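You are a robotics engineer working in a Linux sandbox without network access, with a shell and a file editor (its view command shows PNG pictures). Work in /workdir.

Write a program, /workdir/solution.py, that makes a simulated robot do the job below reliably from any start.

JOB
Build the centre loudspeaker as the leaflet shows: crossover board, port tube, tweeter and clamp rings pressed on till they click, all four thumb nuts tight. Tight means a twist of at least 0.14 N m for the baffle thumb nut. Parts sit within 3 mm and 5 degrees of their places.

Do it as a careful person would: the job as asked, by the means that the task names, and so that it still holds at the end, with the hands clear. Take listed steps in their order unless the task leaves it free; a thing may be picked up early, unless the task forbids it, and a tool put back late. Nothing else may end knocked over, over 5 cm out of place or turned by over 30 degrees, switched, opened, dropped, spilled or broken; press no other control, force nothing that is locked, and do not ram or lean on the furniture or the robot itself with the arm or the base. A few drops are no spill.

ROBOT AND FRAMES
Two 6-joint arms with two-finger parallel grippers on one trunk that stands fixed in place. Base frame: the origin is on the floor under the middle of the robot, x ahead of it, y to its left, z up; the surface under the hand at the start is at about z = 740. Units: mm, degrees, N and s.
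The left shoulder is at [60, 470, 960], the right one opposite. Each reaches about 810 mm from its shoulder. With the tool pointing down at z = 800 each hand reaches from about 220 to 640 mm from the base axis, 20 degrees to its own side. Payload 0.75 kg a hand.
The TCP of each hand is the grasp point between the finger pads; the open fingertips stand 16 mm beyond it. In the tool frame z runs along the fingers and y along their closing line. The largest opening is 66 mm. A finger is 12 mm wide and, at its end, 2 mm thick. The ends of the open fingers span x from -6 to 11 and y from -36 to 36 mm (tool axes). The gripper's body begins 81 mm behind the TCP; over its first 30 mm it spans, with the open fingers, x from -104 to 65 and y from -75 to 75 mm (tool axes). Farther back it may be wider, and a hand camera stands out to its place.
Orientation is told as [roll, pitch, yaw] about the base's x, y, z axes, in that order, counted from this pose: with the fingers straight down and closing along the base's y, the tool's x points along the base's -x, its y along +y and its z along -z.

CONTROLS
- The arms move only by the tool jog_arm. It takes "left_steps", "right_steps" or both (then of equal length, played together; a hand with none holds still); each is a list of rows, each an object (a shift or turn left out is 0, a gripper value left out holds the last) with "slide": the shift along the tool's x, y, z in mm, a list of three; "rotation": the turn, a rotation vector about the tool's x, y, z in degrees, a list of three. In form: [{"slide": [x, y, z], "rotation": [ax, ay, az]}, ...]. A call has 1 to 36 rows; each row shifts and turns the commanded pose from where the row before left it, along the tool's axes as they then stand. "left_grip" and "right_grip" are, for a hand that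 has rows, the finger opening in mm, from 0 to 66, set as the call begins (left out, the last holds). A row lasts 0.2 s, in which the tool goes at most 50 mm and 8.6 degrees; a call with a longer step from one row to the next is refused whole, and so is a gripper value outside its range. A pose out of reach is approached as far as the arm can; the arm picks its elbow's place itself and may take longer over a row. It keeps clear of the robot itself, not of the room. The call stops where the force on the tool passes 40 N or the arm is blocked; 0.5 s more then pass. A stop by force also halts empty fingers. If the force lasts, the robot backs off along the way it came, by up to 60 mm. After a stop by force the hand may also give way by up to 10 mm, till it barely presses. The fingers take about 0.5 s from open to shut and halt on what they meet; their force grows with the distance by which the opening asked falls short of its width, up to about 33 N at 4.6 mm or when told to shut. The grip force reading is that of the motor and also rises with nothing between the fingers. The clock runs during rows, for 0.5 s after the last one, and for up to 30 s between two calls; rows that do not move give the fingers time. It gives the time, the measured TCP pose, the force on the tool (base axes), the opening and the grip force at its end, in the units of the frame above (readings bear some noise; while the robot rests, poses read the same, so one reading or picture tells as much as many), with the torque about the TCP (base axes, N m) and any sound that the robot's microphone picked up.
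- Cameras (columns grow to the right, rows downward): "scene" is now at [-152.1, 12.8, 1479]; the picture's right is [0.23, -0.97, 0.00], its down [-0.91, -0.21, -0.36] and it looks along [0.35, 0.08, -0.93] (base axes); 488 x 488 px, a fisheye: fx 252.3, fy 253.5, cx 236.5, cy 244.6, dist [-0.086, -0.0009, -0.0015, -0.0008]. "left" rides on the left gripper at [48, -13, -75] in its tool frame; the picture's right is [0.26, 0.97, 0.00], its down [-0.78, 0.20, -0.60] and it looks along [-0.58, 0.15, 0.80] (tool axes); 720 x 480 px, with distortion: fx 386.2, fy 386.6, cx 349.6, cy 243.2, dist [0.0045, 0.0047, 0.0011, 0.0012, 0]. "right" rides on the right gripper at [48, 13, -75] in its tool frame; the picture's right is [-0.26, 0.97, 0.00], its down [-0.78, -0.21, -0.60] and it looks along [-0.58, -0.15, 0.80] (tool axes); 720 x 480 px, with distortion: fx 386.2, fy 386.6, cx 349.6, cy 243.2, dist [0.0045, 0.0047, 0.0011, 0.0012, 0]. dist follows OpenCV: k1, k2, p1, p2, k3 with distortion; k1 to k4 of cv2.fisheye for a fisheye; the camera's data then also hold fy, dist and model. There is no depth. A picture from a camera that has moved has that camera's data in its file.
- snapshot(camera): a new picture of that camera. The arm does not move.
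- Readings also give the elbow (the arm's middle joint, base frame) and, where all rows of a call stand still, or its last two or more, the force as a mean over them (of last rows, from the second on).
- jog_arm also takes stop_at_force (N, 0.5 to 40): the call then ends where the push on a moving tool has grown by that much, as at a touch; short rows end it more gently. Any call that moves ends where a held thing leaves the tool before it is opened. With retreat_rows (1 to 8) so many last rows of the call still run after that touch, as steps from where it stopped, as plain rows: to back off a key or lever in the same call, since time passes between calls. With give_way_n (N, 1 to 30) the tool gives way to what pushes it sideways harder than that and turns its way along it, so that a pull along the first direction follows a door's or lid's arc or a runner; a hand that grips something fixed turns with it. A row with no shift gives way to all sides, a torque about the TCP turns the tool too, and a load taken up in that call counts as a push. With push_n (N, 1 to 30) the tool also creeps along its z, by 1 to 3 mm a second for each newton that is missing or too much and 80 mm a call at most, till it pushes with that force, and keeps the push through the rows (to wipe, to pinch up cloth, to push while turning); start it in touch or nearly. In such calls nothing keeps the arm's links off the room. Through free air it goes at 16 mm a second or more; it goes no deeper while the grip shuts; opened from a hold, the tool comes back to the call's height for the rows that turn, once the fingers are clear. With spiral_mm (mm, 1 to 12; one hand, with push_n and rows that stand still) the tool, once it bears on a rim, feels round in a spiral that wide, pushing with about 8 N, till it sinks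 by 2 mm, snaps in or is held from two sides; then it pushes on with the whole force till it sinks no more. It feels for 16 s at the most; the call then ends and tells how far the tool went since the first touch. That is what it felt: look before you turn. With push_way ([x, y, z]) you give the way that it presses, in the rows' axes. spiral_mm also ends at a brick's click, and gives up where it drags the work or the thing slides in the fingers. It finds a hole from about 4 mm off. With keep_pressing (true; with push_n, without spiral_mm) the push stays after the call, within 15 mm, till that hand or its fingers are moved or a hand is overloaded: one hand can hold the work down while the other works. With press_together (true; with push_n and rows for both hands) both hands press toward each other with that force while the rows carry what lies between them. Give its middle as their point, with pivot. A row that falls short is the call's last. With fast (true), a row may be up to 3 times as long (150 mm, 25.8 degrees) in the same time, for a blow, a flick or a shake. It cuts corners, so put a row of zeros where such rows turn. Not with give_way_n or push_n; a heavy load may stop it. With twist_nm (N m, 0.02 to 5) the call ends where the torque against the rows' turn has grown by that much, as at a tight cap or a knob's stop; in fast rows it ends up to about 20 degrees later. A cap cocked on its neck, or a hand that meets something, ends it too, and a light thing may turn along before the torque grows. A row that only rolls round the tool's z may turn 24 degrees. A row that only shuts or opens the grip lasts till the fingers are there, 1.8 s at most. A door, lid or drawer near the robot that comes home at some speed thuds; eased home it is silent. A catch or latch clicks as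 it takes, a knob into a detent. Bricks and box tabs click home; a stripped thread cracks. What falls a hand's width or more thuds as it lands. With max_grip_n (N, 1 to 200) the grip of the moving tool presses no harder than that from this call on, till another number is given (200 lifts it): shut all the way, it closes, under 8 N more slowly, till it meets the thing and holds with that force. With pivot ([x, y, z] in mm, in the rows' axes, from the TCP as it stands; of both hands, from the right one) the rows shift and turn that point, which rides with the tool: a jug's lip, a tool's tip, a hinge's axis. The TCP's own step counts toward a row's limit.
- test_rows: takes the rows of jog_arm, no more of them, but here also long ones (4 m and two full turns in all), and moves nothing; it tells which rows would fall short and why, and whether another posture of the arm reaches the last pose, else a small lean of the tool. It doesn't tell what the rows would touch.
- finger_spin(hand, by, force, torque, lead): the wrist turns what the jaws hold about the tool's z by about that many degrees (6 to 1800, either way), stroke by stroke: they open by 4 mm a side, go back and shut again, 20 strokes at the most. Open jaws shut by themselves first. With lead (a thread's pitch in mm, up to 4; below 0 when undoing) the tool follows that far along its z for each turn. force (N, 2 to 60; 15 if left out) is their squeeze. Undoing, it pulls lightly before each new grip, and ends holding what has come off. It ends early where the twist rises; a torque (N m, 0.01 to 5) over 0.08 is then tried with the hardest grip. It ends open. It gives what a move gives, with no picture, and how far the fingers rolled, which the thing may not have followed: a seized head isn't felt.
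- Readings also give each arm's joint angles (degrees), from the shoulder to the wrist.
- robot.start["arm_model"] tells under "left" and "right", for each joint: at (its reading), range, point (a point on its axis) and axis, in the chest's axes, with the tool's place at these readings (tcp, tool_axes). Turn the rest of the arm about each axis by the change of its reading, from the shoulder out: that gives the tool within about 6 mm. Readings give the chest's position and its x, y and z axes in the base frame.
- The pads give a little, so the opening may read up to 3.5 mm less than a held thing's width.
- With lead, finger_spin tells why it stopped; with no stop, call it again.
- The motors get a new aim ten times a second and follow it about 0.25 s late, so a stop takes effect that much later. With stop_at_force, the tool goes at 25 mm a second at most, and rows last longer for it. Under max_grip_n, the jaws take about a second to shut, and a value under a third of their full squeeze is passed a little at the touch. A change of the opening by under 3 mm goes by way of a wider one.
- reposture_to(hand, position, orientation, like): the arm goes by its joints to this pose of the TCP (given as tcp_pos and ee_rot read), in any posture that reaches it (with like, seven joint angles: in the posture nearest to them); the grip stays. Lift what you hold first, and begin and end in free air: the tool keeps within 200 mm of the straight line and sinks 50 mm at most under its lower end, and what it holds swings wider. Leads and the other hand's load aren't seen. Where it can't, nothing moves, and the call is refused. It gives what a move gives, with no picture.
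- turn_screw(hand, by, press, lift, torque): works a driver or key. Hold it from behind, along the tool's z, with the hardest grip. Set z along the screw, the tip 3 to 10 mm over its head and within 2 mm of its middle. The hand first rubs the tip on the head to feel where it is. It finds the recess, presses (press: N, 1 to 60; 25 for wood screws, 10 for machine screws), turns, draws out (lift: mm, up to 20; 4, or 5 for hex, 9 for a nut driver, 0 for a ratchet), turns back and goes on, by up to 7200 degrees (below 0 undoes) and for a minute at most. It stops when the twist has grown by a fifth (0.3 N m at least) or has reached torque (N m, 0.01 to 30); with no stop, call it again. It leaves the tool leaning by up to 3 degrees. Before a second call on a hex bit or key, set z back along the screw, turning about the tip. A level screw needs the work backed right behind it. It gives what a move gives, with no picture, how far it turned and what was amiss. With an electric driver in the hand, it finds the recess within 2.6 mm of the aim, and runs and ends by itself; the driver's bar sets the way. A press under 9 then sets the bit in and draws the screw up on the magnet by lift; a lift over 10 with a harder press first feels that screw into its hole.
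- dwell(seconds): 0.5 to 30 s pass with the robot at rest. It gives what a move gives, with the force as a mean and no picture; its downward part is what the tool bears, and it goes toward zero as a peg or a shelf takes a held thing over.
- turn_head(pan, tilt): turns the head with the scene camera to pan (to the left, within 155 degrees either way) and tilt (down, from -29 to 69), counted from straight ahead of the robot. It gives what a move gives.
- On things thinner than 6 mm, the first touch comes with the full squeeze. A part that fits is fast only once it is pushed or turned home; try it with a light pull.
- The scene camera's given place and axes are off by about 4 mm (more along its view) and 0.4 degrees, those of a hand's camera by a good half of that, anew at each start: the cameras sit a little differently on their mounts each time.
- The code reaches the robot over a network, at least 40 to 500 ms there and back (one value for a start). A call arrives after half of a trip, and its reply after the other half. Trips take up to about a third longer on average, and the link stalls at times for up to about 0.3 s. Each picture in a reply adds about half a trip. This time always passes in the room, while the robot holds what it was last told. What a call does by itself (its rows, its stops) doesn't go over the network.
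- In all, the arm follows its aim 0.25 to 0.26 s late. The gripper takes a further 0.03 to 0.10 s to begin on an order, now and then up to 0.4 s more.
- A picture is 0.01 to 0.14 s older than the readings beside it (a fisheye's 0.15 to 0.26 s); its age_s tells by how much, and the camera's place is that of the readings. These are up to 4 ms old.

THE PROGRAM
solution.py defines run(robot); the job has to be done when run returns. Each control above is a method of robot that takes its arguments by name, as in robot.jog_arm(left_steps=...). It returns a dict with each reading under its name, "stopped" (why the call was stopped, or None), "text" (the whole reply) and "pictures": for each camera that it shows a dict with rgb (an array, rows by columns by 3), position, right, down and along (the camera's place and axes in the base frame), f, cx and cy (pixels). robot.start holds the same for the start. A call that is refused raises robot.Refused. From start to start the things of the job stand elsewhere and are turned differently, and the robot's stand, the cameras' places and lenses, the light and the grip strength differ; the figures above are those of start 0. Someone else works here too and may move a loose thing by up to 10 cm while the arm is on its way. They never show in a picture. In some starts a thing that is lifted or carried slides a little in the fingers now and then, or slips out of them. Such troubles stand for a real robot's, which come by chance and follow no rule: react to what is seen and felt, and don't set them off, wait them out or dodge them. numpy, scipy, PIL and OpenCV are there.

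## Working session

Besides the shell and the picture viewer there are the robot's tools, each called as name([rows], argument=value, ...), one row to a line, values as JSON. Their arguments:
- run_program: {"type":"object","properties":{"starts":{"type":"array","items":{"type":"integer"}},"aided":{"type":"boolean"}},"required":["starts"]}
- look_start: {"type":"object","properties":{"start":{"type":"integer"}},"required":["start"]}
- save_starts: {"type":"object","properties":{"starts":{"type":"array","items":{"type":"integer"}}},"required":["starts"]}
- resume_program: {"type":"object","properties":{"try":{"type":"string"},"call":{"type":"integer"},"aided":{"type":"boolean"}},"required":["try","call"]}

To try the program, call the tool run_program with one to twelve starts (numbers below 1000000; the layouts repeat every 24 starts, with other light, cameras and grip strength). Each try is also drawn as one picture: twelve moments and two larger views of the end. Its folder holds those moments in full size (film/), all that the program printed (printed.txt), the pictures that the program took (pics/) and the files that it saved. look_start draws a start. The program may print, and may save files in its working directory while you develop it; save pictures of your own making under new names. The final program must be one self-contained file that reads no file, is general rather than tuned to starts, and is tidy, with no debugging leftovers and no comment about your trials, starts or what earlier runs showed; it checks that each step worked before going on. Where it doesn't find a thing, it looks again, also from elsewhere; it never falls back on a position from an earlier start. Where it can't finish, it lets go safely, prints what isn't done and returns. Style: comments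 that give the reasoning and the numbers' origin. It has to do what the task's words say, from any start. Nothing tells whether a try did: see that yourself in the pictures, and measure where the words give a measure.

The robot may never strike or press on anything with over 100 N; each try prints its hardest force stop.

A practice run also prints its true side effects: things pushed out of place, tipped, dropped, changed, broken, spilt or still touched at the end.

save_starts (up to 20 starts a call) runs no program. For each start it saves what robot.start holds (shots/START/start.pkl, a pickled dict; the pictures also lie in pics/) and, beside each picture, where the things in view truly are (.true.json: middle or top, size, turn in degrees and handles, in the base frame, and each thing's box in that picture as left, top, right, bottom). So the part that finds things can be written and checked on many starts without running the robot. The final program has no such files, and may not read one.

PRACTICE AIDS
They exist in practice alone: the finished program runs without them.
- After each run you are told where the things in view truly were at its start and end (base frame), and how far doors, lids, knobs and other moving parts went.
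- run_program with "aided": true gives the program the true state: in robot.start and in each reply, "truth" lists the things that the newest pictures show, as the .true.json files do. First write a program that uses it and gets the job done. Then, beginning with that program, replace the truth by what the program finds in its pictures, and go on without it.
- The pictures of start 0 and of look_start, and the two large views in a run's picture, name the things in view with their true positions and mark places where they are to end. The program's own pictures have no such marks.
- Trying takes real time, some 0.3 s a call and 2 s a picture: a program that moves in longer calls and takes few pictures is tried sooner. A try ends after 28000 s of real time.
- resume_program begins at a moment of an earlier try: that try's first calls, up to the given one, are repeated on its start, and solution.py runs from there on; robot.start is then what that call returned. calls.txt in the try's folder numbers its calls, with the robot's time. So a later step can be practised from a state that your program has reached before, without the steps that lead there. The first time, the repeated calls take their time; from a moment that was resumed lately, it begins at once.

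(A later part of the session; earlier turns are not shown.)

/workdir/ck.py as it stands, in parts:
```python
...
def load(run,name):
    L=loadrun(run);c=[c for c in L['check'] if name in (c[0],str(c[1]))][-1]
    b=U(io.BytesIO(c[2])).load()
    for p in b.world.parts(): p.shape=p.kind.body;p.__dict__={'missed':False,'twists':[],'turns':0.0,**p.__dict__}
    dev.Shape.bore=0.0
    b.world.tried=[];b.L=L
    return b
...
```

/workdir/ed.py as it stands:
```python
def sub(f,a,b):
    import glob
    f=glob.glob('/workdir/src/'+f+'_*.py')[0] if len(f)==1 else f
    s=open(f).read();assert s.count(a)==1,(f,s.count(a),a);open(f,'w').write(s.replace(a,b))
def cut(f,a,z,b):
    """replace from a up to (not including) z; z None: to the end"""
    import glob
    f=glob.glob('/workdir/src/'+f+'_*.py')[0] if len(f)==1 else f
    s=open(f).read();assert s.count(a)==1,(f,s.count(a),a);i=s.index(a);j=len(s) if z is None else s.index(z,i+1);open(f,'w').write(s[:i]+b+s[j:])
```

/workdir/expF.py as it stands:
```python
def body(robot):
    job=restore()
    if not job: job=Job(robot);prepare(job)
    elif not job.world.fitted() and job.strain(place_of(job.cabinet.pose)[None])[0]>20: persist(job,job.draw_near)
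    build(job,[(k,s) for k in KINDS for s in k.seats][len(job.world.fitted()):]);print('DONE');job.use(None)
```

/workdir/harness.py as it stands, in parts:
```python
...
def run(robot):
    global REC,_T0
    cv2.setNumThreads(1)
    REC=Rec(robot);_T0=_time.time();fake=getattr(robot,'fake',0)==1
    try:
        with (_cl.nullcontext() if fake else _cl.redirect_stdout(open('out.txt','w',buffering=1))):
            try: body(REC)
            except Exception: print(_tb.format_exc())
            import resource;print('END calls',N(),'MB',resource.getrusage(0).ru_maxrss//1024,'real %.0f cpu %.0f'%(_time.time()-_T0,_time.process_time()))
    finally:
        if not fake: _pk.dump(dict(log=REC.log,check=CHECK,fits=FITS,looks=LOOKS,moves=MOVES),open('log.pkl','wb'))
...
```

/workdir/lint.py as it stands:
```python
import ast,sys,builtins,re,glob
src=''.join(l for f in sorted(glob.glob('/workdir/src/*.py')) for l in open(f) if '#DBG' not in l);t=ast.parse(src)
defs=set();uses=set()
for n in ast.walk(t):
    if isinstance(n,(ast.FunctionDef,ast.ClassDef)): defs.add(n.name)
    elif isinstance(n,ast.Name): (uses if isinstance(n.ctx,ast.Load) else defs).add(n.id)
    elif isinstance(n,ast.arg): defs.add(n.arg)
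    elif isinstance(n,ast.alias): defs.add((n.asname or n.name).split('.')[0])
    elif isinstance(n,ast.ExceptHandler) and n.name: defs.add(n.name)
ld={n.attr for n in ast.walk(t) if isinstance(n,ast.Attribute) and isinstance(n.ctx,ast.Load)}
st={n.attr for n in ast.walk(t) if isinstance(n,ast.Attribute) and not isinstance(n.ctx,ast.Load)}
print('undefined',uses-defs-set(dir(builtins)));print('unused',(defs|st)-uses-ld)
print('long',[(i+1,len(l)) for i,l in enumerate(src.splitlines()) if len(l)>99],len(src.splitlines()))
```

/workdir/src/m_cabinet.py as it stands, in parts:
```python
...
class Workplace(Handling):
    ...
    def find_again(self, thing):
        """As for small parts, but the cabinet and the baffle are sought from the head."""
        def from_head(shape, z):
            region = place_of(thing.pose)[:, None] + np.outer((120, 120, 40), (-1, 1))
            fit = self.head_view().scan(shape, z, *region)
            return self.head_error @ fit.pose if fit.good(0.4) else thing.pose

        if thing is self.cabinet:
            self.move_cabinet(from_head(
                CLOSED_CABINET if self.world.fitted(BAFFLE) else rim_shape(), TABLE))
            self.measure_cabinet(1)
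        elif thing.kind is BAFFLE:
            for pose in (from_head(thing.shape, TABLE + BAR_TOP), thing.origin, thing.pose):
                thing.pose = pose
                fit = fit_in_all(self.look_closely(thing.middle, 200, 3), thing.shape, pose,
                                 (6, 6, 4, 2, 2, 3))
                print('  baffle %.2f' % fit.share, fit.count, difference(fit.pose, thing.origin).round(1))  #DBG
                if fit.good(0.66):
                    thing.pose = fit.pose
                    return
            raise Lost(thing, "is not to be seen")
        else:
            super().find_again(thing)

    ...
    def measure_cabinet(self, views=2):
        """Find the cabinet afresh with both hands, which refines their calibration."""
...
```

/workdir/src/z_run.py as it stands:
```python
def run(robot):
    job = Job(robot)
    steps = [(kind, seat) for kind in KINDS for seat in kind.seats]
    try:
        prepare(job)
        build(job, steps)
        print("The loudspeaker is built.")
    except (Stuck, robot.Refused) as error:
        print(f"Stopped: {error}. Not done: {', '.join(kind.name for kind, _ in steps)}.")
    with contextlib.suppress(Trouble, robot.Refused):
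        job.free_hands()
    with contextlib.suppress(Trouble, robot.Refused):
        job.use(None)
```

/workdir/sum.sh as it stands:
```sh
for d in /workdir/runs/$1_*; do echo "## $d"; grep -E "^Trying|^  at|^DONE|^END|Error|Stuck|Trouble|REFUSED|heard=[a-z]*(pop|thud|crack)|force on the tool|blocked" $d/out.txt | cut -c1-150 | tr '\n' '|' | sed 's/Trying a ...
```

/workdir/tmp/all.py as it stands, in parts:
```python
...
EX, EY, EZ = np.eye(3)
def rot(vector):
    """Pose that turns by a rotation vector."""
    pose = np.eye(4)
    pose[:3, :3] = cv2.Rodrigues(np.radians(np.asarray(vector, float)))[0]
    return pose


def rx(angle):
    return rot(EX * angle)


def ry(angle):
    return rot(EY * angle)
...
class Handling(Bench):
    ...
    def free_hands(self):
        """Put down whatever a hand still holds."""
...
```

```bash
cd /workdir && python3 - <<'E'
from ed import *
sub('a','''def rx(angle):
    return rot(EX * angle)


''','')
sub('m','''            self.measure_cabinet(1)
        elif''','''            self.free_hands()
            self.measure_cabinet(1)
        elif''')
E
python3 lint.py; cat build.py; python3 build.py expF.py; grep -n "grip=OPEN\|grip(OPEN)" src/*
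```

```text
undefined set()
unused {'run', '_'}
long [] 3050
"""build.py EXP [RUN CHECKPOINT] -> solution.py ; build.py final"""
import glob,sys,pickle,base64,zlib
src=''.join(open(f).read() for f in sorted(glob.glob('/workdir/src/[a-y]_*.py')))
if sys.argv[1]=='final': src=''.join(l for l in (src+open('/workdir/src/z_run.py').read()).splitlines(True) if '#DBG' not in l)
else:
    state=''
    if len(sys.argv)>2:
        L=pickle.load(open(f'/workdir/runs/{sys.argv[2]}/log.pkl','rb'));off=int(open(f'/workdir/runs/{sys.argv[2]}/calls.txt').readlines()[-1].split()[0])-len(L['log'])+1
        c=[c for c in L['check'] if sys.argv[3] in (c[0],str(c[1]))][0]
        state=base64.b64encode(zlib.compress(c[2])).decode();print('call',c[1]+off)
    src+=open('/workdir/harness.py').read()+open(sys.argv[1]).read()+'\nSTATE=%r\n'%state
compile(src,'solution.py','exec');open('/workdir/solution.py','w').write(src)
src/k_bench.py:170:            self.use(arm).travel(pose, grip=OPEN)
src/l_handling.py:35:        arm.travel(arm.backed(grasp.tool, 60 + 20 * self.in_cabinet(part)), grip=OPEN)
src/l_handling.py:275:                self.use(arm).travel(arm.backed(tool, 75), grip=OPEN)
src/m_cabinet.py:185:                self.use(arm).travel(poses[n], grip=OPEN)
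src/n_job.py:206:        arm.grip(OPEN)
src/n_job.py:235:            arm.travel(arm.raised(leave.tool, 60), grip=OPEN)
src/n_job.py:367:        arm.travel(flat_pose(*place, yaw) @ DOWN @ shift(z=-TIP[2]), grip=OPEN)
src/n_job.py:383:                arm.grip(OPEN)
```

run_program(starts=[48,49,50,51,52,53,54,55,56,57,58,60], aided=true)

```text
start 48: the program ran to its end; ended at 2104 s after 1251 calls; force stops 0; side effects: none; picture: runs/028_start48/film.png
truly, at the start (base frame, mm): speaker cabinet middle [542.0, 114.0, 788.0], turned -90.0 degrees; window brace middle [547.0, 380.0, 778.0], turned -8.0 degrees; front baffle middle [535.0, 523.0, 762.0], turned -8.0 degrees; felt pad middle [417.0, 183.0, 751.0], turned 44.0 degrees; felt pad middle [382.0, 97.0, 751.0], turned -88.0 degrees; woofer middle [425.0, -230.0, 767.0], turned 107.0 degrees; woofer middle [399.0, -3.0, 761.0], turned -15.0 degrees; crossover board middle [661.0, 81.0, 751.0], turned 106.0 degrees; tweeter middle [742.0, -244.0, 752.0], turned 84.0 degrees; port tube middle [489.0, -138.0, 773.0], turned 170.0 degrees; clamp ring middle [494.0, -405.0, 746.0], turned 12.0 degrees; clamp ring middle [515.0, -200.0, 752.0], turned -90.0 degrees; baffle thumb nut middle [372.0, -370.0, 747.0], turned 165.0 degrees; baffle thumb nut middle [427.0, -294.0, 753.0], turned -58.0 degrees; baffle thumb nut middle [698.0, -331.0, 747.0], turned 52.0 degrees; baffle thumb nut middle [547.0, -146.0, 753.0], turned -5.0 degrees
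truly, at the end (base frame, mm): speaker cabinet middle [381.0, 94.0, 788.0], turned -97.0 degrees; front baffle middle [380.0, 88.0, 819.0], turned -97.0 degrees; woofer middle [372.0, 15.0, 811.0], turned 42.0 degrees; woofer middle [386.0, 133.0, 811.0], turned -22.0 degrees; tweeter middle [379.0, 74.0, 821.0], turned 167.0 degrees; port tube middle [393.0, 191.0, 806.0], turned -4.0 degrees; clamp ring middle [372.0, 14.0, 830.0], turned -44.0 degrees; clamp ring middle [386.0, 133.0, 830.0], turned 36.0 degrees; baffle thumb nut middle [409.0, -50.0, 831.0], turned -170.0 degrees; orange plug middle [400.0, -521.0, 746.0], turned -175.0 degrees; orange plug middle [440.0, -521.0, 746.0], turned -80.0 degrees; red plug middle [474.0, -521.0, 746.0], turned -6.0 degrees; orange lead middle [420.0, -663.0, 742.0]; red plug middle [514.0, -521.0, 746.0], turned -144.0 degrees; red lead middle [494.0, -663.0, 742.0]; yellow plug middle [548.0, -521.0, 746.0], turned -175.0 degrees

start 49: the program ran to its end; ended at 2264 s after 1197 calls; force stops 0; side effects: none; picture: runs/028_start49/film.png
truly, at the start (base frame, mm): speaker cabinet middle [495.0, 66.0, 788.0], turned -90.0 degrees; window brace middle [512.0, 330.0, 778.0], turned 0.0 degrees; front baffle middle [480.0, 470.0, 762.0], turned 0.0 degrees; felt pad middle [370.0, 330.0, 757.0], turned 0.0 degrees; felt pad middle [356.0, 185.0, 751.0], turned -104.0 degrees; woofer middle [644.0, -233.0, 761.0], turned 171.0 degrees; woofer middle [621.0, -63.0, 761.0], turned -156.0 degrees; crossover board middle [579.0, 365.0, 757.0], turned 88.0 degrees; tweeter middle [312.0, -309.0, 752.0], turned -138.0 degrees; port tube middle [432.0, -287.0, 773.0], turned 177.0 degrees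; clamp ring middle [331.0, 76.0, 746.0], turned -162.0 degrees; clamp ring middle [579.0, -445.0, 746.0], turned 172.0 degrees; baffle thumb nut middle [377.0, -57.0, 747.0], turned -56.0 degrees; baffle thumb nut middle [641.0, -168.0, 747.0], turned 97.0 degrees; baffle thumb nut middle [530.0, -193.0, 753.0], turned -97.0 degrees; speaker driver tray middle [470.0, -240.0, 746.0], turned -90.0 degrees
truly, at the end (base frame, mm): speaker cabinet middle [347.0, 45.0, 788.0], turned -91.0 degrees; front baffle middle [347.0, 39.0, 819.0], turned -91.0 degrees; woofer middle [345.0, -34.0, 811.0], turned 155.0 degrees; woofer middle [347.0, 86.0, 811.0], turned -81.0 degrees; tweeter middle [346.0, 25.0, 821.0], turned -80.0 degrees; port tube middle [348.0, 143.0, 806.0], turned -124.0 degrees; clamp ring middle [347.0, 85.0, 830.0], turned -178.0 degrees; clamp ring middle [345.0, -35.0, 830.0], turned -130.0 degrees; baffle thumb nut middle [389.0, -95.0, 831.0], turned -85.0 degrees; baffle thumb nut middle [301.0, -94.0, 831.0], turned 23.0 degrees; orange plug middle [350.0, -571.0, 746.0], turned -175.0 degrees; orange plug middle [390.0, -571.0, 746.0], turned -80.0 degrees; red plug middle [424.0, -571.0, 746.0], turned -6.0 degrees; red plug middle [464.0, -571.0, 746.0], turned -144.0 degrees; orange lead middle [370.0, -713.0, 742.0]; yellow plug middle [498.0, -571.0, 746.0], turned -175.0 degrees

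start 50: the program ran to its end; ended at 2295 s after 1385 calls; force stops 0; side effects: none; picture: runs/028_start50/film.png
truly, at the start (base frame, mm): speaker cabinet middle [493.0, -56.0, 788.0], turned -167.0 degrees; window brace middle [520.0, 282.0, 778.0], turned -3.0 degrees; front baffle middle [496.0, 423.0, 762.0], turned -3.0 degrees; felt pad middle [375.0, 104.0, 751.0], turned 69.0 degrees; felt pad middle [424.0, 304.0, 757.0], turned 134.0 degrees; woofer middle [703.0, -341.0, 761.0], turned -170.0 degrees; woofer middle [681.0, -238.0, 761.0], turned 177.0 degrees; crossover board middle [610.0, 98.0, 751.0], turned 146.0 degrees; tweeter middle [442.0, -314.0, 758.0], turned -108.0 degrees; port tube middle [313.0, -190.0, 767.0], turned -163.0 degrees; clamp ring middle [489.0, 126.0, 746.0], turned -153.0 degrees; clamp ring middle [602.0, -490.0, 746.0], turned -42.0 degrees; baffle thumb nut middle [486.0, -258.0, 753.0], turned -96.0 degrees; baffle thumb nut middle [447.0, -461.0, 747.0], turned 126.0 degrees; speaker driver tray middle [470.0, -290.0, 746.0], turned -90.0 degrees; red plug middle [424.0, -621.0, 746.0], turned -6.0 degrees
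truly, at the end (base frame, mm): speaker cabinet middle [340.0, 10.0, 788.0], turned -95.0 degrees; front baffle middle [340.0, 3.0, 819.0], turned -95.0 degrees; woofer middle [334.0, -71.0, 811.0], turned 155.0 degrees; woofer middle [344.0, 49.0, 811.0], turned -84.0 degrees; tweeter middle [339.0, -11.0, 821.0], turned -68.0 degrees; port tube middle [349.0, 107.0, 806.0], turned -154.0 degrees; clamp ring middle [334.0, -71.0, 830.0], turned 37.0 degrees; clamp ring middle [344.0, 49.0, 830.0], turned 13.0 degrees; baffle thumb nut middle [372.0, -133.0, 831.0], turned 157.0 degrees; orange plug middle [350.0, -621.0, 746.0], turned -175.0 degrees; orange plug middle [390.0, -621.0, 746.0], turned -80.0 degrees; red plug middle [424.0, -621.0, 746.0], turned -6.0 degrees; red plug middle [464.0, -621.0, 746.0], turned -144.0 degrees; blue gig t-shirt middle [442.0, 749.0, 793.0], its own corners (two of the hem, then the upper outer ends) [[532.0, 719.0, 742.0], [487.0, 737.0, 741.0], [518.0, 809.0, 755.0], [520.0, 787.0, 742.0]], the middle of its top edge [400.0, 748.0, 838.0], 10% lying open; yellow plug middle [498.0, -621.0, 746.0], turned -175.0 degrees; orange lead middle [370.0, -763.0, 742.0]

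start 51: the program ran to its end; ended at 2977 s after 1643 calls; force stops 0; side effects: sp woofer on the floor; picture: runs/028_start51/film.png
truly, at the start (base frame, mm): speaker cabinet middle [558.0, 21.0, 788.0], turned -111.0 degrees; window brace middle [508.0, 284.0, 778.0], turned 0.0 degrees; front baffle middle [476.0, 424.0, 762.0], turned 0.0 degrees; felt pad middle [420.0, 310.0, 757.0], turned -139.0 degrees; felt pad middle [401.0, 58.0, 751.0], turned -160.0 degrees; woofer middle [739.0, -408.0, 761.0], turned 111.0 degrees; woofer middle [464.0, -322.0, 767.0], turned 0.0 degrees; crossover board middle [698.0, 336.0, 751.0], turned -53.0 degrees; tweeter middle [328.0, -464.0, 752.0], turned -149.0 degrees; port tube middle [451.0, -506.0, 767.0], turned 131.0 degrees; clamp ring middle [659.0, -289.0, 746.0], turned 83.0 degrees; clamp ring middle [448.0, -222.0, 752.0], turned -102.0 degrees; baffle thumb nut middle [590.0, -259.0, 753.0], turned 5.0 degrees; baffle thumb nut middle [516.0, -210.0, 753.0], turned 1.0 degrees; baffle thumb nut middle [419.0, -34.0, 747.0], turned -130.0 degrees; baffle thumb nut middle [416.0, -101.0, 747.0], turned 170.0 degrees
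truly, at the end (base frame, mm): speaker cabinet middle [384.0, 16.0, 788.0], turned -108.0 degrees; front baffle middle [383.0, 11.0, 819.0], turned -108.0 degrees; felt pad middle [395.0, 43.0, 760.0], turned -107.0 degrees; woofer middle [397.0, 55.0, 811.0], turned 174.0 degrees; tweeter middle [379.0, -3.0, 821.0], turned -92.0 degrees; port tube middle [415.0, 110.0, 806.0], turned -156.0 degrees; clamp ring middle [659.0, -289.0, 746.0], turned 83.0 degrees; clamp ring middle [364.0, -216.0, 752.0], turned -100.0 degrees; baffle thumb nut middle [299.0, -103.0, 831.0], turned -34.0 degrees; baffle thumb nut middle [466.0, 124.0, 831.0], turned 78.0 degrees; baffle thumb nut middle [383.0, -131.0, 831.0], turned -158.0 degrees; speaker driver tray middle [468.0, -273.0, 746.0], turned -87.0 degrees; blue gig t-shirt middle [442.0, 749.0, 793.0], its own corners (two of the hem, then the upper outer ends) [[531.0, 719.0, 742.0], [487.0, 737.0, 741.0], [518.0, 809.0, 755.0], [520.0, 787.0, 742.0]], the middle of its top edge [400.0, 748.0, 838.0], 10% lying open; speaker panel tray middle [475.0, 349.0, 749.0], turned -90.0 degrees; orange plug middle [350.0, -621.0, 746.0], turned -175.0 degrees; red plug middle [424.0, -621.0, 746.0], turned -6.0 degrees

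start 52: the program ran to its end; ended at 2513 s after 1258 calls; force stops 0; side effects: none; picture: runs/028_start52/film.png
truly, at the start (base frame, mm): speaker cabinet middle [508.0, 146.0, 788.0], turned -88.0 degrees; window brace middle [501.0, 429.0, 778.0], turned -1.0 degrees; front baffle middle [470.0, 570.0, 762.0], turned -1.0 degrees; felt pad middle [355.0, 211.0, 751.0], turned -6.0 degrees; felt pad middle [567.0, 441.0, 757.0], turned 98.0 degrees; woofer middle [631.0, 66.0, 761.0], turned -172.0 degrees; woofer middle [538.0, -221.0, 767.0], turned -113.0 degrees; crossover board middle [627.0, 274.0, 751.0], turned -102.0 degrees; tweeter middle [397.0, 4.0, 752.0], turned -105.0 degrees; port tube middle [381.0, -242.0, 773.0], turned -160.0 degrees; clamp ring middle [381.0, -86.0, 752.0], turned 74.0 degrees; clamp ring middle [621.0, -25.0, 746.0], turned 98.0 degrees; baffle thumb nut middle [650.0, 175.0, 747.0], turned -56.0 degrees; baffle thumb nut middle [644.0, -133.0, 747.0], turned 179.0 degrees; speaker driver tray middle [458.0, -168.0, 746.0], turned -92.0 degrees; orange plug middle [390.0, -471.0, 746.0], turned -80.0 degrees
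truly, at the end (base frame, mm): speaker cabinet middle [349.0, 210.0, 788.0], turned -86.0 degrees; front baffle middle [350.0, 204.0, 819.0], turned -86.0 degrees; felt pad middle [354.0, 109.0, 760.0], turned 93.0 degrees; woofer middle [694.0, 3.0, 761.0], turned -180.0 degrees; woofer middle [347.0, 250.0, 811.0], turned -80.0 degrees; tweeter middle [351.0, 190.0, 821.0], turned -87.0 degrees; port tube middle [344.0, 308.0, 806.0], turned -113.0 degrees; clamp ring middle [381.0, -86.0, 752.0], turned 74.0 degrees; clamp ring middle [621.0, -25.0, 746.0], turned 98.0 degrees; baffle thumb nut middle [402.0, 73.0, 831.0], turned -173.0 degrees; baffle thumb nut middle [385.0, 341.0, 831.0], turned 134.0 degrees; orange plug middle [350.0, -471.0, 746.0], turned -175.0 degrees; speaker panel tray middle [470.0, 505.0, 749.0], turned -92.0 degrees; orange plug middle [390.0, -471.0, 746.0], turned -80.0 degrees; orange lead middle [370.0, -613.0, 742.0]; red plug middle [424.0, -471.0, 746.0], turned -6.0 degrees

start 53: the program ran to its end; ended at 2255 s after 1268 calls; force stops 0; side effects: none; picture: runs/028_start53/film.png
truly, at the start (base frame, mm): speaker cabinet middle [533.0, 84.0, 788.0], turned 88.0 degrees; window brace middle [512.0, 330.0, 778.0], turned 0.0 degrees; front baffle middle [480.0, 470.0, 762.0], turned 0.0 degrees; felt pad middle [370.0, 330.0, 757.0], turned 0.0 degrees; felt pad middle [393.0, 158.0, 751.0], turned 37.0 degrees; woofer middle [310.0, -233.0, 761.0], turned -5.0 degrees; woofer middle [627.0, -123.0, 761.0], turned -154.0 degrees; crossover board middle [580.0, 330.0, 757.0], turned -90.0 degrees; tweeter middle [575.0, -281.0, 758.0], turned -78.0 degrees; port tube middle [397.0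, -7.0, 767.0], turned -11.0 degrees; clamp ring middle [473.0, -170.0, 752.0], turned 77.0 degrees; clamp ring middle [414.0, -318.0, 752.0], turned -158.0 degrees; baffle thumb nut middle [652.0, -332.0, 747.0], turned 16.0 degrees; baffle thumb nut middle [349.0, -396.0, 747.0], turned 55.0 degrees; baffle thumb nut middle [636.0, -242.0, 747.0], turned -169.0 degrees; speaker driver tray middle [470.0, -240.0, 746.0], turned -90.0 degrees
truly, at the end (base frame, mm): speaker cabinet middle [354.0, 93.0, 788.0], turned 83.0 degrees; front baffle middle [355.0, 99.0, 819.0], turned 83.0 degrees; woofer middle [349.0, 53.0, 811.0], turned -151.0 degrees; woofer middle [364.0, 172.0, 811.0], turned 49.0 degrees; tweeter middle [357.0, 113.0, 821.0], turned 155.0 degrees; port tube middle [342.0, -4.0, 806.0], turned -19.0 degrees; clamp ring middle [365.0, 172.0, 830.0], turned -43.0 degrees; clamp ring middle [349.0, 53.0, 830.0], turned 74.0 degrees; baffle thumb nut middle [415.0, 226.0, 831.0], turned -122.0 degrees; orange plug middle [350.0, -571.0, 746.0], turned -175.0 degrees; orange plug middle [390.0, -571.0, 746.0], turned -80.0 degrees; red plug middle [424.0, -571.0, 746.0], turned -6.0 degrees; red plug middle [464.0, -571.0, 746.0], turned -144.0 degrees; orange lead middle [370.0, -713.0, 742.0]; yellow plug middle [498.0, -571.0, 746.0], turned -175.0 degrees; red lead middle [444.0, -713.0, 742.0]

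start 54: the program ran to its end; ended at 2266 s after 1317 calls; force stops 0; side effects: none; picture: runs/028_start54/film.png
truly, at the start (base frame, mm): speaker cabinet middle [504.0, 85.0, 788.0], turned 91.0 degrees; window brace middle [510.0, 334.0, 778.0], turned 1.0 degrees; front baffle middle [475.0, 474.0, 762.0], turned 1.0 degrees; felt pad middle [361.0, 189.0, 751.0], turned 134.0 degrees; felt pad middle [423.0, 349.0, 757.0], turned 121.0 degrees; woofer middle [345.0, 43.0, 761.0], turned -29.0 degrees; woofer middle [309.0, -332.0, 761.0], turned -106.0 degrees; crossover board middle [644.0, 126.0, 751.0], turned -104.0 degrees; tweeter middle [390.0, -423.0, 752.0], turned 4.0 degrees; port tube middle [438.0, -248.0, 773.0], turned 100.0 degrees; clamp ring middle [538.0, -434.0, 746.0], turned 148.0 degrees; clamp ring middle [717.0, -308.0, 746.0], turned -4.0 degrees; baffle thumb nut middle [414.0, 65.0, 747.0], turned 16.0 degrees; baffle thumb nut middle [619.0, -430.0, 747.0], turned 19.0 degrees; baffle thumb nut middle [457.0, -427.0, 747.0], turned -178.0 degrees; speaker driver tray middle [466.0, -215.0, 746.0], turned -91.0 degrees
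truly, at the end (base frame, mm): speaker cabinet middle [331.0, 65.0, 788.0], turned 88.0 degrees; front baffle middle [332.0, 71.0, 819.0], turned 88.0 degrees; woofer middle [334.0, 145.0, 811.0], turned 150.0 degrees; woofer middle [330.0, 25.0, 811.0], turned -78.0 degrees; tweeter middle [332.0, 85.0, 821.0], turned -44.0 degrees; port tube middle [328.0, -33.0, 806.0], turned 130.0 degrees; clamp ring middle [330.0, 25.0, 830.0], turned -153.0 degrees; clamp ring middle [334.0, 145.0, 830.0], turned 39.0 degrees; baffle thumb nut middle [380.0, 204.0, 831.0], turned 73.0 degrees; orange plug middle [350.0, -571.0, 746.0], turned -175.0 degrees; orange plug middle [390.0, -571.0, 746.0], turned -80.0 degrees; red plug middle [424.0, -571.0, 746.0], turned -6.0 degrees; red plug middle [464.0, -571.0, 746.0], turned -144.0 degrees; orange lead middle [370.0, -713.0, 742.0]; yellow plug middle [498.0, -571.0, 746.0], turned -175.0 degrees; speaker panel tray middle [476.0, 399.0, 749.0], turned -89.0 degrees

start 55: the program ran to its end; ended at 2406 s after 1344 calls; force stops 0; side effects: none; picture: runs/028_start55/film.png
truly, at the start (base frame, mm): speaker cabinet middle [505.0, 162.0, 788.0], turned -89.0 degrees; window brace middle [512.0, 430.0, 778.0], turned 0.0 degrees; front baffle middle [480.0, 570.0, 762.0], turned 0.0 degrees; felt pad middle [419.0, 448.0, 757.0], turned -94.0 degrees; felt pad middle [386.0, 255.0, 751.0], turned -158.0 degrees; woofer middle [701.0, -167.0, 761.0], turned -26.0 degrees; woofer middle [606.0, -315.0, 761.0], turned 155.0 degrees; crossover board middle [585.0, 460.0, 757.0], turned 82.0 degrees; tweeter middle [479.0, -180.0, 758.0], turned 22.0 degrees; port tube middle [619.0, 101.0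, 767.0], turned 58.0 degrees; clamp ring middle [318.0, 106.0, 746.0], turned 143.0 degrees; clamp ring middle [479.0, -347.0, 746.0], turned -145.0 degrees; baffle thumb nut middle [399.0, 53.0, 747.0], turned 76.0 degrees; baffle thumb nut middle [386.0, 146.0, 747.0], turned -173.0 degrees; baffle thumb nut middle [392.0, -310.0, 747.0], turned -116.0 degrees; baffle thumb nut middle [292.0, -101.0, 747.0], turned -147.0 degrees
truly, at the end (base frame, mm): speaker cabinet middle [343.0, 214.0, 788.0], turned -91.0 degrees; front baffle middle [344.0, 207.0, 819.0], turned -91.0 degrees; woofer middle [345.0, 253.0, 811.0], turned 48.0 degrees; woofer middle [342.0, 133.0, 811.0], turned -130.0 degrees; tweeter middle [343.0, 193.0, 821.0], turned 79.0 degrees; port tube middle [346.0, 311.0, 806.0], turned -106.0 degrees; clamp ring middle [345.0, 253.0, 830.0], turned 172.0 degrees; clamp ring middle [342.0, 133.0, 830.0], turned 64.0 degrees; baffle thumb nut middle [384.0, 73.0, 831.0], turned -89.0 degrees; baffle thumb nut middle [296.0, 75.0, 831.0], turned 59.0 degrees; orange plug middle [350.0, -471.0, 746.0], turned -175.0 degrees; orange lead middle [370.0, -613.0, 742.0]; orange plug middle [390.0, -471.0, 746.0], turned -80.0 degrees; red plug middle [424.0, -471.0, 746.0], turned -6.0 degrees; red lead middle [444.0, -613.0, 742.0]; red plug middle [464.0, -471.0, 746.0], turned -144.0 degrees

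start 56: the program ran to its end; ended at 2547 s after 1310 calls; force stops 0; side effects: none; picture: runs/028_start56/film.png
truly, at the start (base frame, mm): speaker cabinet middle [450.0, 70.0, 788.0], turned -90.0 degrees; window brace middle [462.0, 330.0, 778.0], turned 0.0 degrees; front baffle middle [430.0, 470.0, 762.0], turned 0.0 degrees; felt pad middle [320.0, 330.0, 757.0], turned 0.0 degrees; felt pad middle [607.0, 148.0, 751.0], turned 126.0 degrees; woofer middle [342.0, 105.0, 761.0], turned -114.0 degrees; woofer middle [612.0, -223.0, 761.0], turned -48.0 degrees; crossover board middle [536.0, 370.0, 757.0], turned -95.0 degrees; tweeter middle [336.0, -262.0, 758.0], turned -176.0 degrees; port tube middle [410.0, -208.0, 773.0], turned -171.0 degrees; clamp ring middle [605.0, -136.0, 746.0], turned 86.0 degrees; clamp ring middle [396.0, -398.0, 746.0], turned -92.0 degrees; baffle thumb nut middle [472.0, -95.0, 750.0], turned -170.0 degrees; baffle thumb nut middle [528.0, -85.0, 747.0], turned 18.0 degrees; baffle thumb nut middle [520.0, -197.0, 753.0], turned -129.0 degrees; speaker driver tray middle [420.0, -240.0, 746.0], turned -90.0 degrees
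truly, at the end (base frame, mm): speaker cabinet middle [291.0, 64.0, 788.0], turned -89.0 degrees; front baffle middle [290.0, 59.0, 819.0], turned -89.0 degrees; woofer middle [290.0, 105.0, 811.0], turned -143.0 degrees; woofer middle [291.0, -14.0, 811.0], turned -107.0 degrees; tweeter middle [291.0, 45.0, 821.0], turned -145.0 degrees; port tube middle [289.0, 163.0, 806.0], turned -125.0 degrees; clamp ring middle [290.0, 105.0, 830.0], turned 87.0 degrees; clamp ring middle [291.0, -15.0, 830.0], turned -107.0 degrees; baffle thumb nut middle [334.0, 193.0, 831.0], turned 124.0 degrees; baffle thumb nut middle [336.0, -75.0, 831.0], turned 172.0 degrees; orange plug middle [300.0, -571.0, 746.0], turned -175.0 degrees; orange plug middle [340.0, -571.0, 746.0], turned -80.0 degrees; red plug middle [374.0, -571.0, 746.0], turned -6.0 degrees; red plug middle [414.0, -571.0, 746.0], turned -144.0 degrees; yellow plug middle [448.0, -571.0, 746.0], turned -175.0 degrees; orange lead middle [320.0, -713.0, 742.0]

start 57: the program ran to its end; ended at 2492 s after 1422 calls; force stops 0; side effects: none; picture: runs/028_start57/film.png
truly, at the start (base frame, mm): speaker cabinet middle [541.0, 27.0, 788.0], turned -61.0 degrees; window brace middle [524.0, 285.0, 778.0], turned -1.0 degrees; front baffle middle [494.0, 426.0, 762.0], turned -1.0 degrees; felt pad middle [382.0, 287.0, 757.0], turned -1.0 degrees; felt pad middle [457.0, 286.0, 757.0], turned -1.0 degrees; woofer middle [494.0, -200.0, 767.0], turned -138.0 degrees; woofer middle [745.0, -343.0, 761.0], turned -89.0 degrees; crossover board middle [355.0, 74.0, 751.0], turned 11.0 degrees; tweeter middle [662.0, -271.0, 752.0], turned -57.0 degrees; port tube middle [469.0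, -458.0, 767.0], turned 34.0 degrees; clamp ring middle [361.0, -319.0, 752.0], turned 91.0 degrees; clamp ring middle [379.0, -229.0, 752.0], turned 82.0 degrees; baffle thumb nut middle [390.0, -396.0, 753.0], turned 155.0 degrees; baffle thumb nut middle [672.0, -166.0, 747.0], turned 51.0 degrees; baffle thumb nut middle [312.0, -15.0, 747.0], turned -68.0 degrees; baffle thumb nut middle [357.0, -111.0, 747.0], turned 32.0 degrees
truly, at the end (base frame, mm): speaker cabinet middle [355.0, 26.0, 788.0], turned -82.0 degrees; front baffle middle [356.0, 20.0, 819.0], turned -82.0 degrees; woofer middle [350.0, 65.0, 811.0], turned 154.0 degrees; woofer middle [366.0, -53.0, 811.0], turned 54.0 degrees; tweeter middle [358.0, 6.0, 821.0], turned 22.0 degrees; port tube middle [342.0, 123.0, 806.0], turned 103.0 degrees; clamp ring middle [350.0, 66.0, 830.0], turned -40.0 degrees; clamp ring middle [366.0, -53.0, 830.0], turned 61.0 degrees; baffle thumb nut middle [330.0, -119.0, 831.0], turned 109.0 degrees; orange plug middle [350.0, -621.0, 746.0], turned -175.0 degrees; orange plug middle [390.0, -621.0, 746.0], turned -80.0 degrees; red plug middle [424.0, -621.0, 746.0], turned -6.0 degrees; blue gig t-shirt middle [442.0, 749.0, 793.0], its own corners (two of the hem, then the upper outer ends) [[532.0, 719.0, 742.0], [487.0, 737.0, 741.0], [518.0, 809.0, 755.0], [520.0, 787.0, 742.0]], the middle of its top edge [400.0, 748.0, 838.0], 10% lying open; red plug middle [464.0, -621.0, 746.0], turned -144.0 degrees; yellow plug middle [498.0, -621.0, 746.0], turned -175.0 degrees; orange lead middle [370.0, -763.0, 742.0]

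start 58: the program ran to its end; ended at 2199 s after 1214 calls; force stops 0; side effects: none; picture: runs/028_start58/film.png
truly, at the start (base frame, mm): speaker cabinet middle [484.0, 68.0, 788.0], turned -94.0 degrees; window brace middle [516.0, 338.0, 778.0], turned 2.0 degrees; front baffle middle [480.0, 477.0, 762.0], turned 2.0 degrees; felt pad middle [449.0, 311.0, 757.0], turned -62.0 degrees; felt pad middle [606.0, 126.0, 751.0], turned 29.0 degrees; woofer middle [477.0, -201.0, 767.0], turned -160.0 degrees; woofer middle [317.0, -403.0, 761.0], turned 129.0 degrees; crossover board middle [368.0, 131.0, 751.0], turned 172.0 degrees; tweeter middle [306.0, -147.0, 752.0], turned -16.0 degrees; port tube middle [398.0, -438.0, 767.0], turned 28.0 degrees; clamp ring middle [341.0, 27.0, 746.0], turned 122.0 degrees; clamp ring middle [689.0, -273.0, 746.0], turned -114.0 degrees; baffle thumb nut middle [642.0, -389.0, 747.0], turned -30.0 degrees; baffle thumb nut middle [472.0, -399.0, 747.0], turned 6.0 degrees; baffle thumb nut middle [389.0, -322.0, 753.0], turned 166.0 degrees; baffle thumb nut middle [339.0, -61.0, 747.0], turned -137.0 degrees
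truly, at the end (base frame, mm): speaker cabinet middle [373.0, 56.0, 788.0], turned -98.0 degrees; front baffle middle [373.0, 50.0, 819.0], turned -98.0 degrees; woofer middle [380.0, 96.0, 811.0], turned 57.0 degrees; woofer middle [363.0, -24.0, 811.0], turned 167.0 degrees; tweeter middle [371.0, 36.0, 821.0], turned 140.0 degrees; port tube middle [387.0, 153.0, 806.0], turned 110.0 degrees; clamp ring middle [379.0, 95.0, 830.0], turned -51.0 degrees; clamp ring middle [363.0, -24.0, 830.0], turned -32.0 degrees; baffle thumb nut middle [434.0, 177.0, 831.0], turned 159.0 degrees; baffle thumb nut middle [347.0, 189.0, 831.0], turned -148.0 degrees; orange plug middle [350.0, -571.0, 746.0], turned -175.0 degrees; orange plug middle [390.0, -571.0, 746.0], turned -80.0 degrees; red plug middle [424.0, -571.0, 746.0], turned -6.0 degrees; red plug middle [464.0, -571.0, 746.0], turned -144.0 degrees; orange lead middle [370.0, -713.0, 742.0]; yellow plug middle [498.0, -571.0, 746.0], turned -175.0 degrees

start 60: the program ran to its end; ended at 2321 s after 1324 calls; force stops 0; side effects: none; picture: runs/028_start60/film.png
truly, at the start (base frame, mm): speaker cabinet middle [450.0, 20.0, 788.0], turned -90.0 degrees; window brace middle [441.0, 286.0, 778.0], turned -2.0 degrees; front baffle middle [414.0, 427.0, 762.0], turned -2.0 degrees; felt pad middle [326.0, 134.0, 751.0], turned -57.0 degrees; felt pad middle [581.0, 132.0, 751.0], turned -54.0 degrees; woofer middle [295.0, 37.0, 761.0], turned 128.0 degrees; woofer middle [362.0, -374.0, 767.0], turned 121.0 degrees; crossover board middle [509.0, 284.0, 757.0], turned -92.0 degrees; tweeter middle [419.0, -289.0, 758.0], turned 31.0 degrees; port tube middle [343.0, -260.0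, 773.0], turned -103.0 degrees; clamp ring middle [614.0, -91.0, 746.0], turned 172.0 degrees; clamp ring middle [507.0, -479.0, 746.0], turned -3.0 degrees; baffle thumb nut middle [552.0, 54.0, 747.0], turned -31.0 degrees; baffle thumb nut middle [595.0, -202.0, 747.0], turned -112.0 degrees; baffle thumb nut middle [575.0, -348.0, 750.0], turned 106.0 degrees; speaker driver tray middle [420.0, -290.0, 746.0], turned -90.0 degrees
truly, at the end (base frame, mm): speaker cabinet middle [288.0, 21.0, 788.0], turned -92.0 degrees; front baffle middle [288.0, 14.0, 819.0], turned -92.0 degrees; felt pad middle [285.0, -79.0, 760.0], turned 88.0 degrees; woofer middle [289.0, 60.0, 811.0], turned 172.0 degrees; woofer middle [286.0, -60.0, 811.0], turned 164.0 degrees; tweeter middle [288.0, 0.0, 821.0], turned 60.0 degrees; port tube middle [291.0, 118.0, 806.0], turned -60.0 degrees; clamp ring middle [286.0, -60.0, 830.0], turned -72.0 degrees; clamp ring middle [289.0, 60.0, 830.0], turned -96.0 degrees; baffle thumb nut middle [335.0, 147.0, 831.0], turned -80.0 degrees; baffle thumb nut middle [240.0, -118.0, 831.0], turned 83.0 degrees; baffle thumb nut middle [328.0, -121.0, 831.0], turned 77.0 degrees; orange plug middle [300.0, -621.0, 746.0], turned -175.0 degrees; orange plug middle [340.0, -621.0, 746.0], turned -80.0 degrees; red plug middle [374.0, -621.0, 746.0], turned -6.0 degrees; red plug middle [414.0, -621.0, 746.0], turned -144.0 degrees
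```

```bash
cd /workdir; sh sum.sh 028 600 | grep -v "^$" | sed 's/END calls//; s/MB.*//' | paste -sd' ' | sed 's/## .workdir.runs./\n/g'; echo; grep STEP runs/028_start51/out.txt | tail -3; grep STEP runs/028_start52/out.txt | tail -2
```

```text
028_start48 the crossover board is no longer where it lay. @ 183|the port tube is no longer where it lay. @ 1045|DONE| 1251  STEP clamp ring 1217 
028_start49 DONE| 1197  STEP clamp ring 1161 
028_start50 the felt pad is no longer where it lay. @ 350|DONE| 1385  STEP clamp ring 1330 
028_start51   [996] jog_arm stopped=None heard=thud|the thumb nut is not between the fingers. @ 1069|the clamp ring has been moved. @ 1074|the woofer is no longer where it lay. @ 1310|    raise Stuck(f"a {kind.name} is nowhere to be seen")|<run_path>.Stuck: a woofer is nowhere to be seen| 1643  STEP woofer 1509 
028_start52     raise Stuck(f"no hand gets the {kind.name} to its place")|<run_path>.Stuck: no hand gets the woofer to its place| 1258  STEP woofer 1258 
028_start53 DONE| 1268  STEP clamp ring 1215 
028_start54 the felt pad is no longer where it lay. @ 316|DONE| 1317  STEP clamp ring 1272 
028_start55 the thumb nut has turned too far in the fingers. @ 414|the fingers did not get the thumb nut. @ 701|DONE| 1344  STEP clamp ring 1287 
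028_start56 DONE| 1310  STEP clamp ring 1282 
028_start57 the tweeter is no longer where it lay. @ 1145|DONE| 1422  STEP clamp ring 1387 
028_start58 DONE| 1214  STEP clamp ring 1185 
028_start60 the felt pad has turned too far in the fingers. @ 330|the thumb nut is not between the fingers. @ 505|the woofer slipped out of the fingers. @ 1205|DONE| 1324  STEP clamp ring 1291

STEP port tube 1253
STEP woofer 1307
STEP woofer 1509
STEP woofer 1211
STEP woofer 1258
```

```bash
cd /workdir && cat > mv.py <<'E'
"""mv.py RUN NAME : when a thing moved"""
import pickle,sys,numpy as np
L=pickle.load(open(f'runs/{sys.argv[1]}/log.pkl','rb'))['log']
last=None;a,b=(int(sys.argv[3]),int(sys.argv[4])) if len(sys.argv)>3 else (0,len(L))
for n in range(a,min(b,len(L))):
    r=L[n][2];t=[[*t['centre'],t['tilt']] for t in r.get('truth') or [] if sys.argv[2] in t['name']]
    if t and (last is None or len(t)!=len(last) or np.abs(np.array(t)-last).max()>2.5):
        print(n,L[n][0],np.array(t).round().astype(int).tolist(),[ (np.round(r[s+'_tcp_pos']).astype(int).tolist(),r[s+'_finger_gap']) for s in('left','right') if s+'_tcp_pos' in r and abs(r[s+'_tcp_pos'][1])<520 ]); last=np.array(t)
E
python3 mv.py 028_start51 woofer 0 1010; grep -B22 -A6 "\[996\]" runs/028_start51/out.txt | sed 's/  */ /g' | cut -c1-140; echo; python3 mv.py 028_start52 woofer 0 1215; sed -n '/STEP woofer 1211/,$p' runs/028_start52/out.txt | sed 's/  */ /g' | cut -c1-140 | head -8
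```

```text
0 start [[739, -408, 761, 0], [464, -322, 767, 0]] [([348, 63, 974], 65.9), ([351, -228, 1008], 66.1)]
74 jog_arm [[761, -389, 761, 0], [464, -322, 767, 0]] [([694, -390, 829], 66.1)]
75 snapshot [[779, -374, 761, 0], [464, -322, 767, 0]] []
76 jog_arm [[793, -362, 761, 0], [464, -322, 767, 0]] [([688, -412, 807], 66.1)]
993 jog_arm [[793, -362, 761, 0], [459, -321, 767, 0]] [([590, -253, 762], 20.0)]
994 jog_arm [[793, -362, 761, 0], [456, -321, 781, 6]] [([589, -253, 792], 20.0)]
996 jog_arm [[793, -362, 761, 0], [128, -331, 21, 0]] [([306, -72, 874], 18.4)]
 cab 0.96 75 [-0.4 0.2 -0.2 0.4]
 nut 0.93 121 1.0 [-0.3 -0.3 -0. ] 884
 twists [ 0. 0.1 0.04 -0. -0.01 0.05 0.05 -0.01 0.02 0.01 -0.01 0.04 -0.02 -0. -0.01 0.03 -0.05 -0.02 0. 0.01 0.04 0.03 0.01 -0.02] 18.7 915
 cab 0.77 56 [-2.1 1.7 0.3 0.4]
 nut 0.90 117 1.0 [-0.2 -0.2 -0.4] 920
 twists [-0.02 0. 0.01 0.04 0.03 0.01 -0.02 0.03 0.03 0.04 0.09 0.04 0.06 0.03 0.03 0.07 0.04 0.04 0.02 0.07 0.07 0.14 0.11 0.2 ] 18.6 941 4
 cab 1.00 26 [ 1.4 -0.3 0.4 -0.1]
 cab 1.00 26 [ 1.5 -0.3 0.3 -0. ]
 nut 0.85 111 0.6 [ 1.5 -1. -0.3] 946
 twists [0.07 0.07 0.14 0.11 0.2 0.03 0.13 0.16 0.21 0.31 0.2 0.17 0.17 0.18 0.11 0.06 0.08 0.23 0.2 0.17 0.18 0.17 0.15 0.11] 18.8 968 64
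 cab 0.85 66 [-0. 0.8 -0.2 -0.4]
 nut 0.87 113 0.3 [-0.2 -0.4 0. ] 972
 twists [ 0.11 0.2 0.03 0.13 0.16 0.21 0.31 0.2 0.17 0.17 0.18 0.11 0.06 0.08 0.23 0.2 0.17 0.18 0.17 0.15 0.11 -0.01 0.13 0.25] 18.4 978 67
 cab 0.88 121 [ 0.2 0.3 0.2 -0.2]
 nut 0.75 98 0.4 [-0.3 -0.3 -0.2] 982
 TRUE nut [([-134.3, 44.0, 91.0], [84.0, 98.0], 0, -174), ([133.5, 43.9, 91.0], [84.0, 98.0], 0, -50)]
== checkpoint nut3 call 982 real 1927
STEP thumb nut 982
 watch 0.85 111 [-0.4 0.8 -0. -0. ] 985
 watch 0.83 108 [-0.1 0.1 -0. -0. ] 988
 pick thumb nut right lean 0 gap 42.0 miss [-0. -1. 0.7] 992
 hold 0.19 0.77 64 gap 20.0 [-0.3 0.4 -1.2 -0. 0.3 -0. ] 995
 [996] jog_arm stopped=None heard=thud
 hold 0.11 0.92 70 gap 18.4 [-0.5 -0.1 -1.8 0. 0.1 0. ] 997
 cab 0.91 213 [ 0.1 0. 0.5 -0.2]
 hold 0.93 0.93 71 gap 18.4 999
 cab 0.92 195 [0.1 0. 0.1 0.2]
 over 3 [ 0. 0.1 15.8 0. 0. 0. ]
 lower 4.0 [-0.2 -0.2 5.9 -0.1 0. -0.1] [ 2. 4. 10.] 1003

0 start [[631, 66, 761, 0], [538, -221, 767, 0]] [([376, 183, 1006], 65.8), ([379, -176, 1000], 65.9)]
67 jog_arm [[669, 29, 761, 0], [538, -221, 767, 0]] [([602, 105, 832], 65.8)]
68 snapshot [[694, 3, 761, 0], [538, -221, 767, 0]] []
STEP woofer 1211
carry woofer [ 538. -225. 767.] 0 -> [350. -4. 740.] 0 1211
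 watch 0.83 259 [-0.3 -0.3 -0.1 -0. ] 1214
 watch 0.80 251 [ 0.1 -0.1 -0.2 -0. ] 1217
 pick woofer right lean 10 gap 66.0 miss [-0.8 0.2 1. ] 1221
 hold 0.74 0.72 226 gap 52.4 [-0. 0.3 -0.2 -0.6 0. 0.2] 1224
 hold 0.72 0.72 225 gap 52.4 1226
 watch 0.81 244 [ 2. 1. -0.3 -0. ] 1234
```

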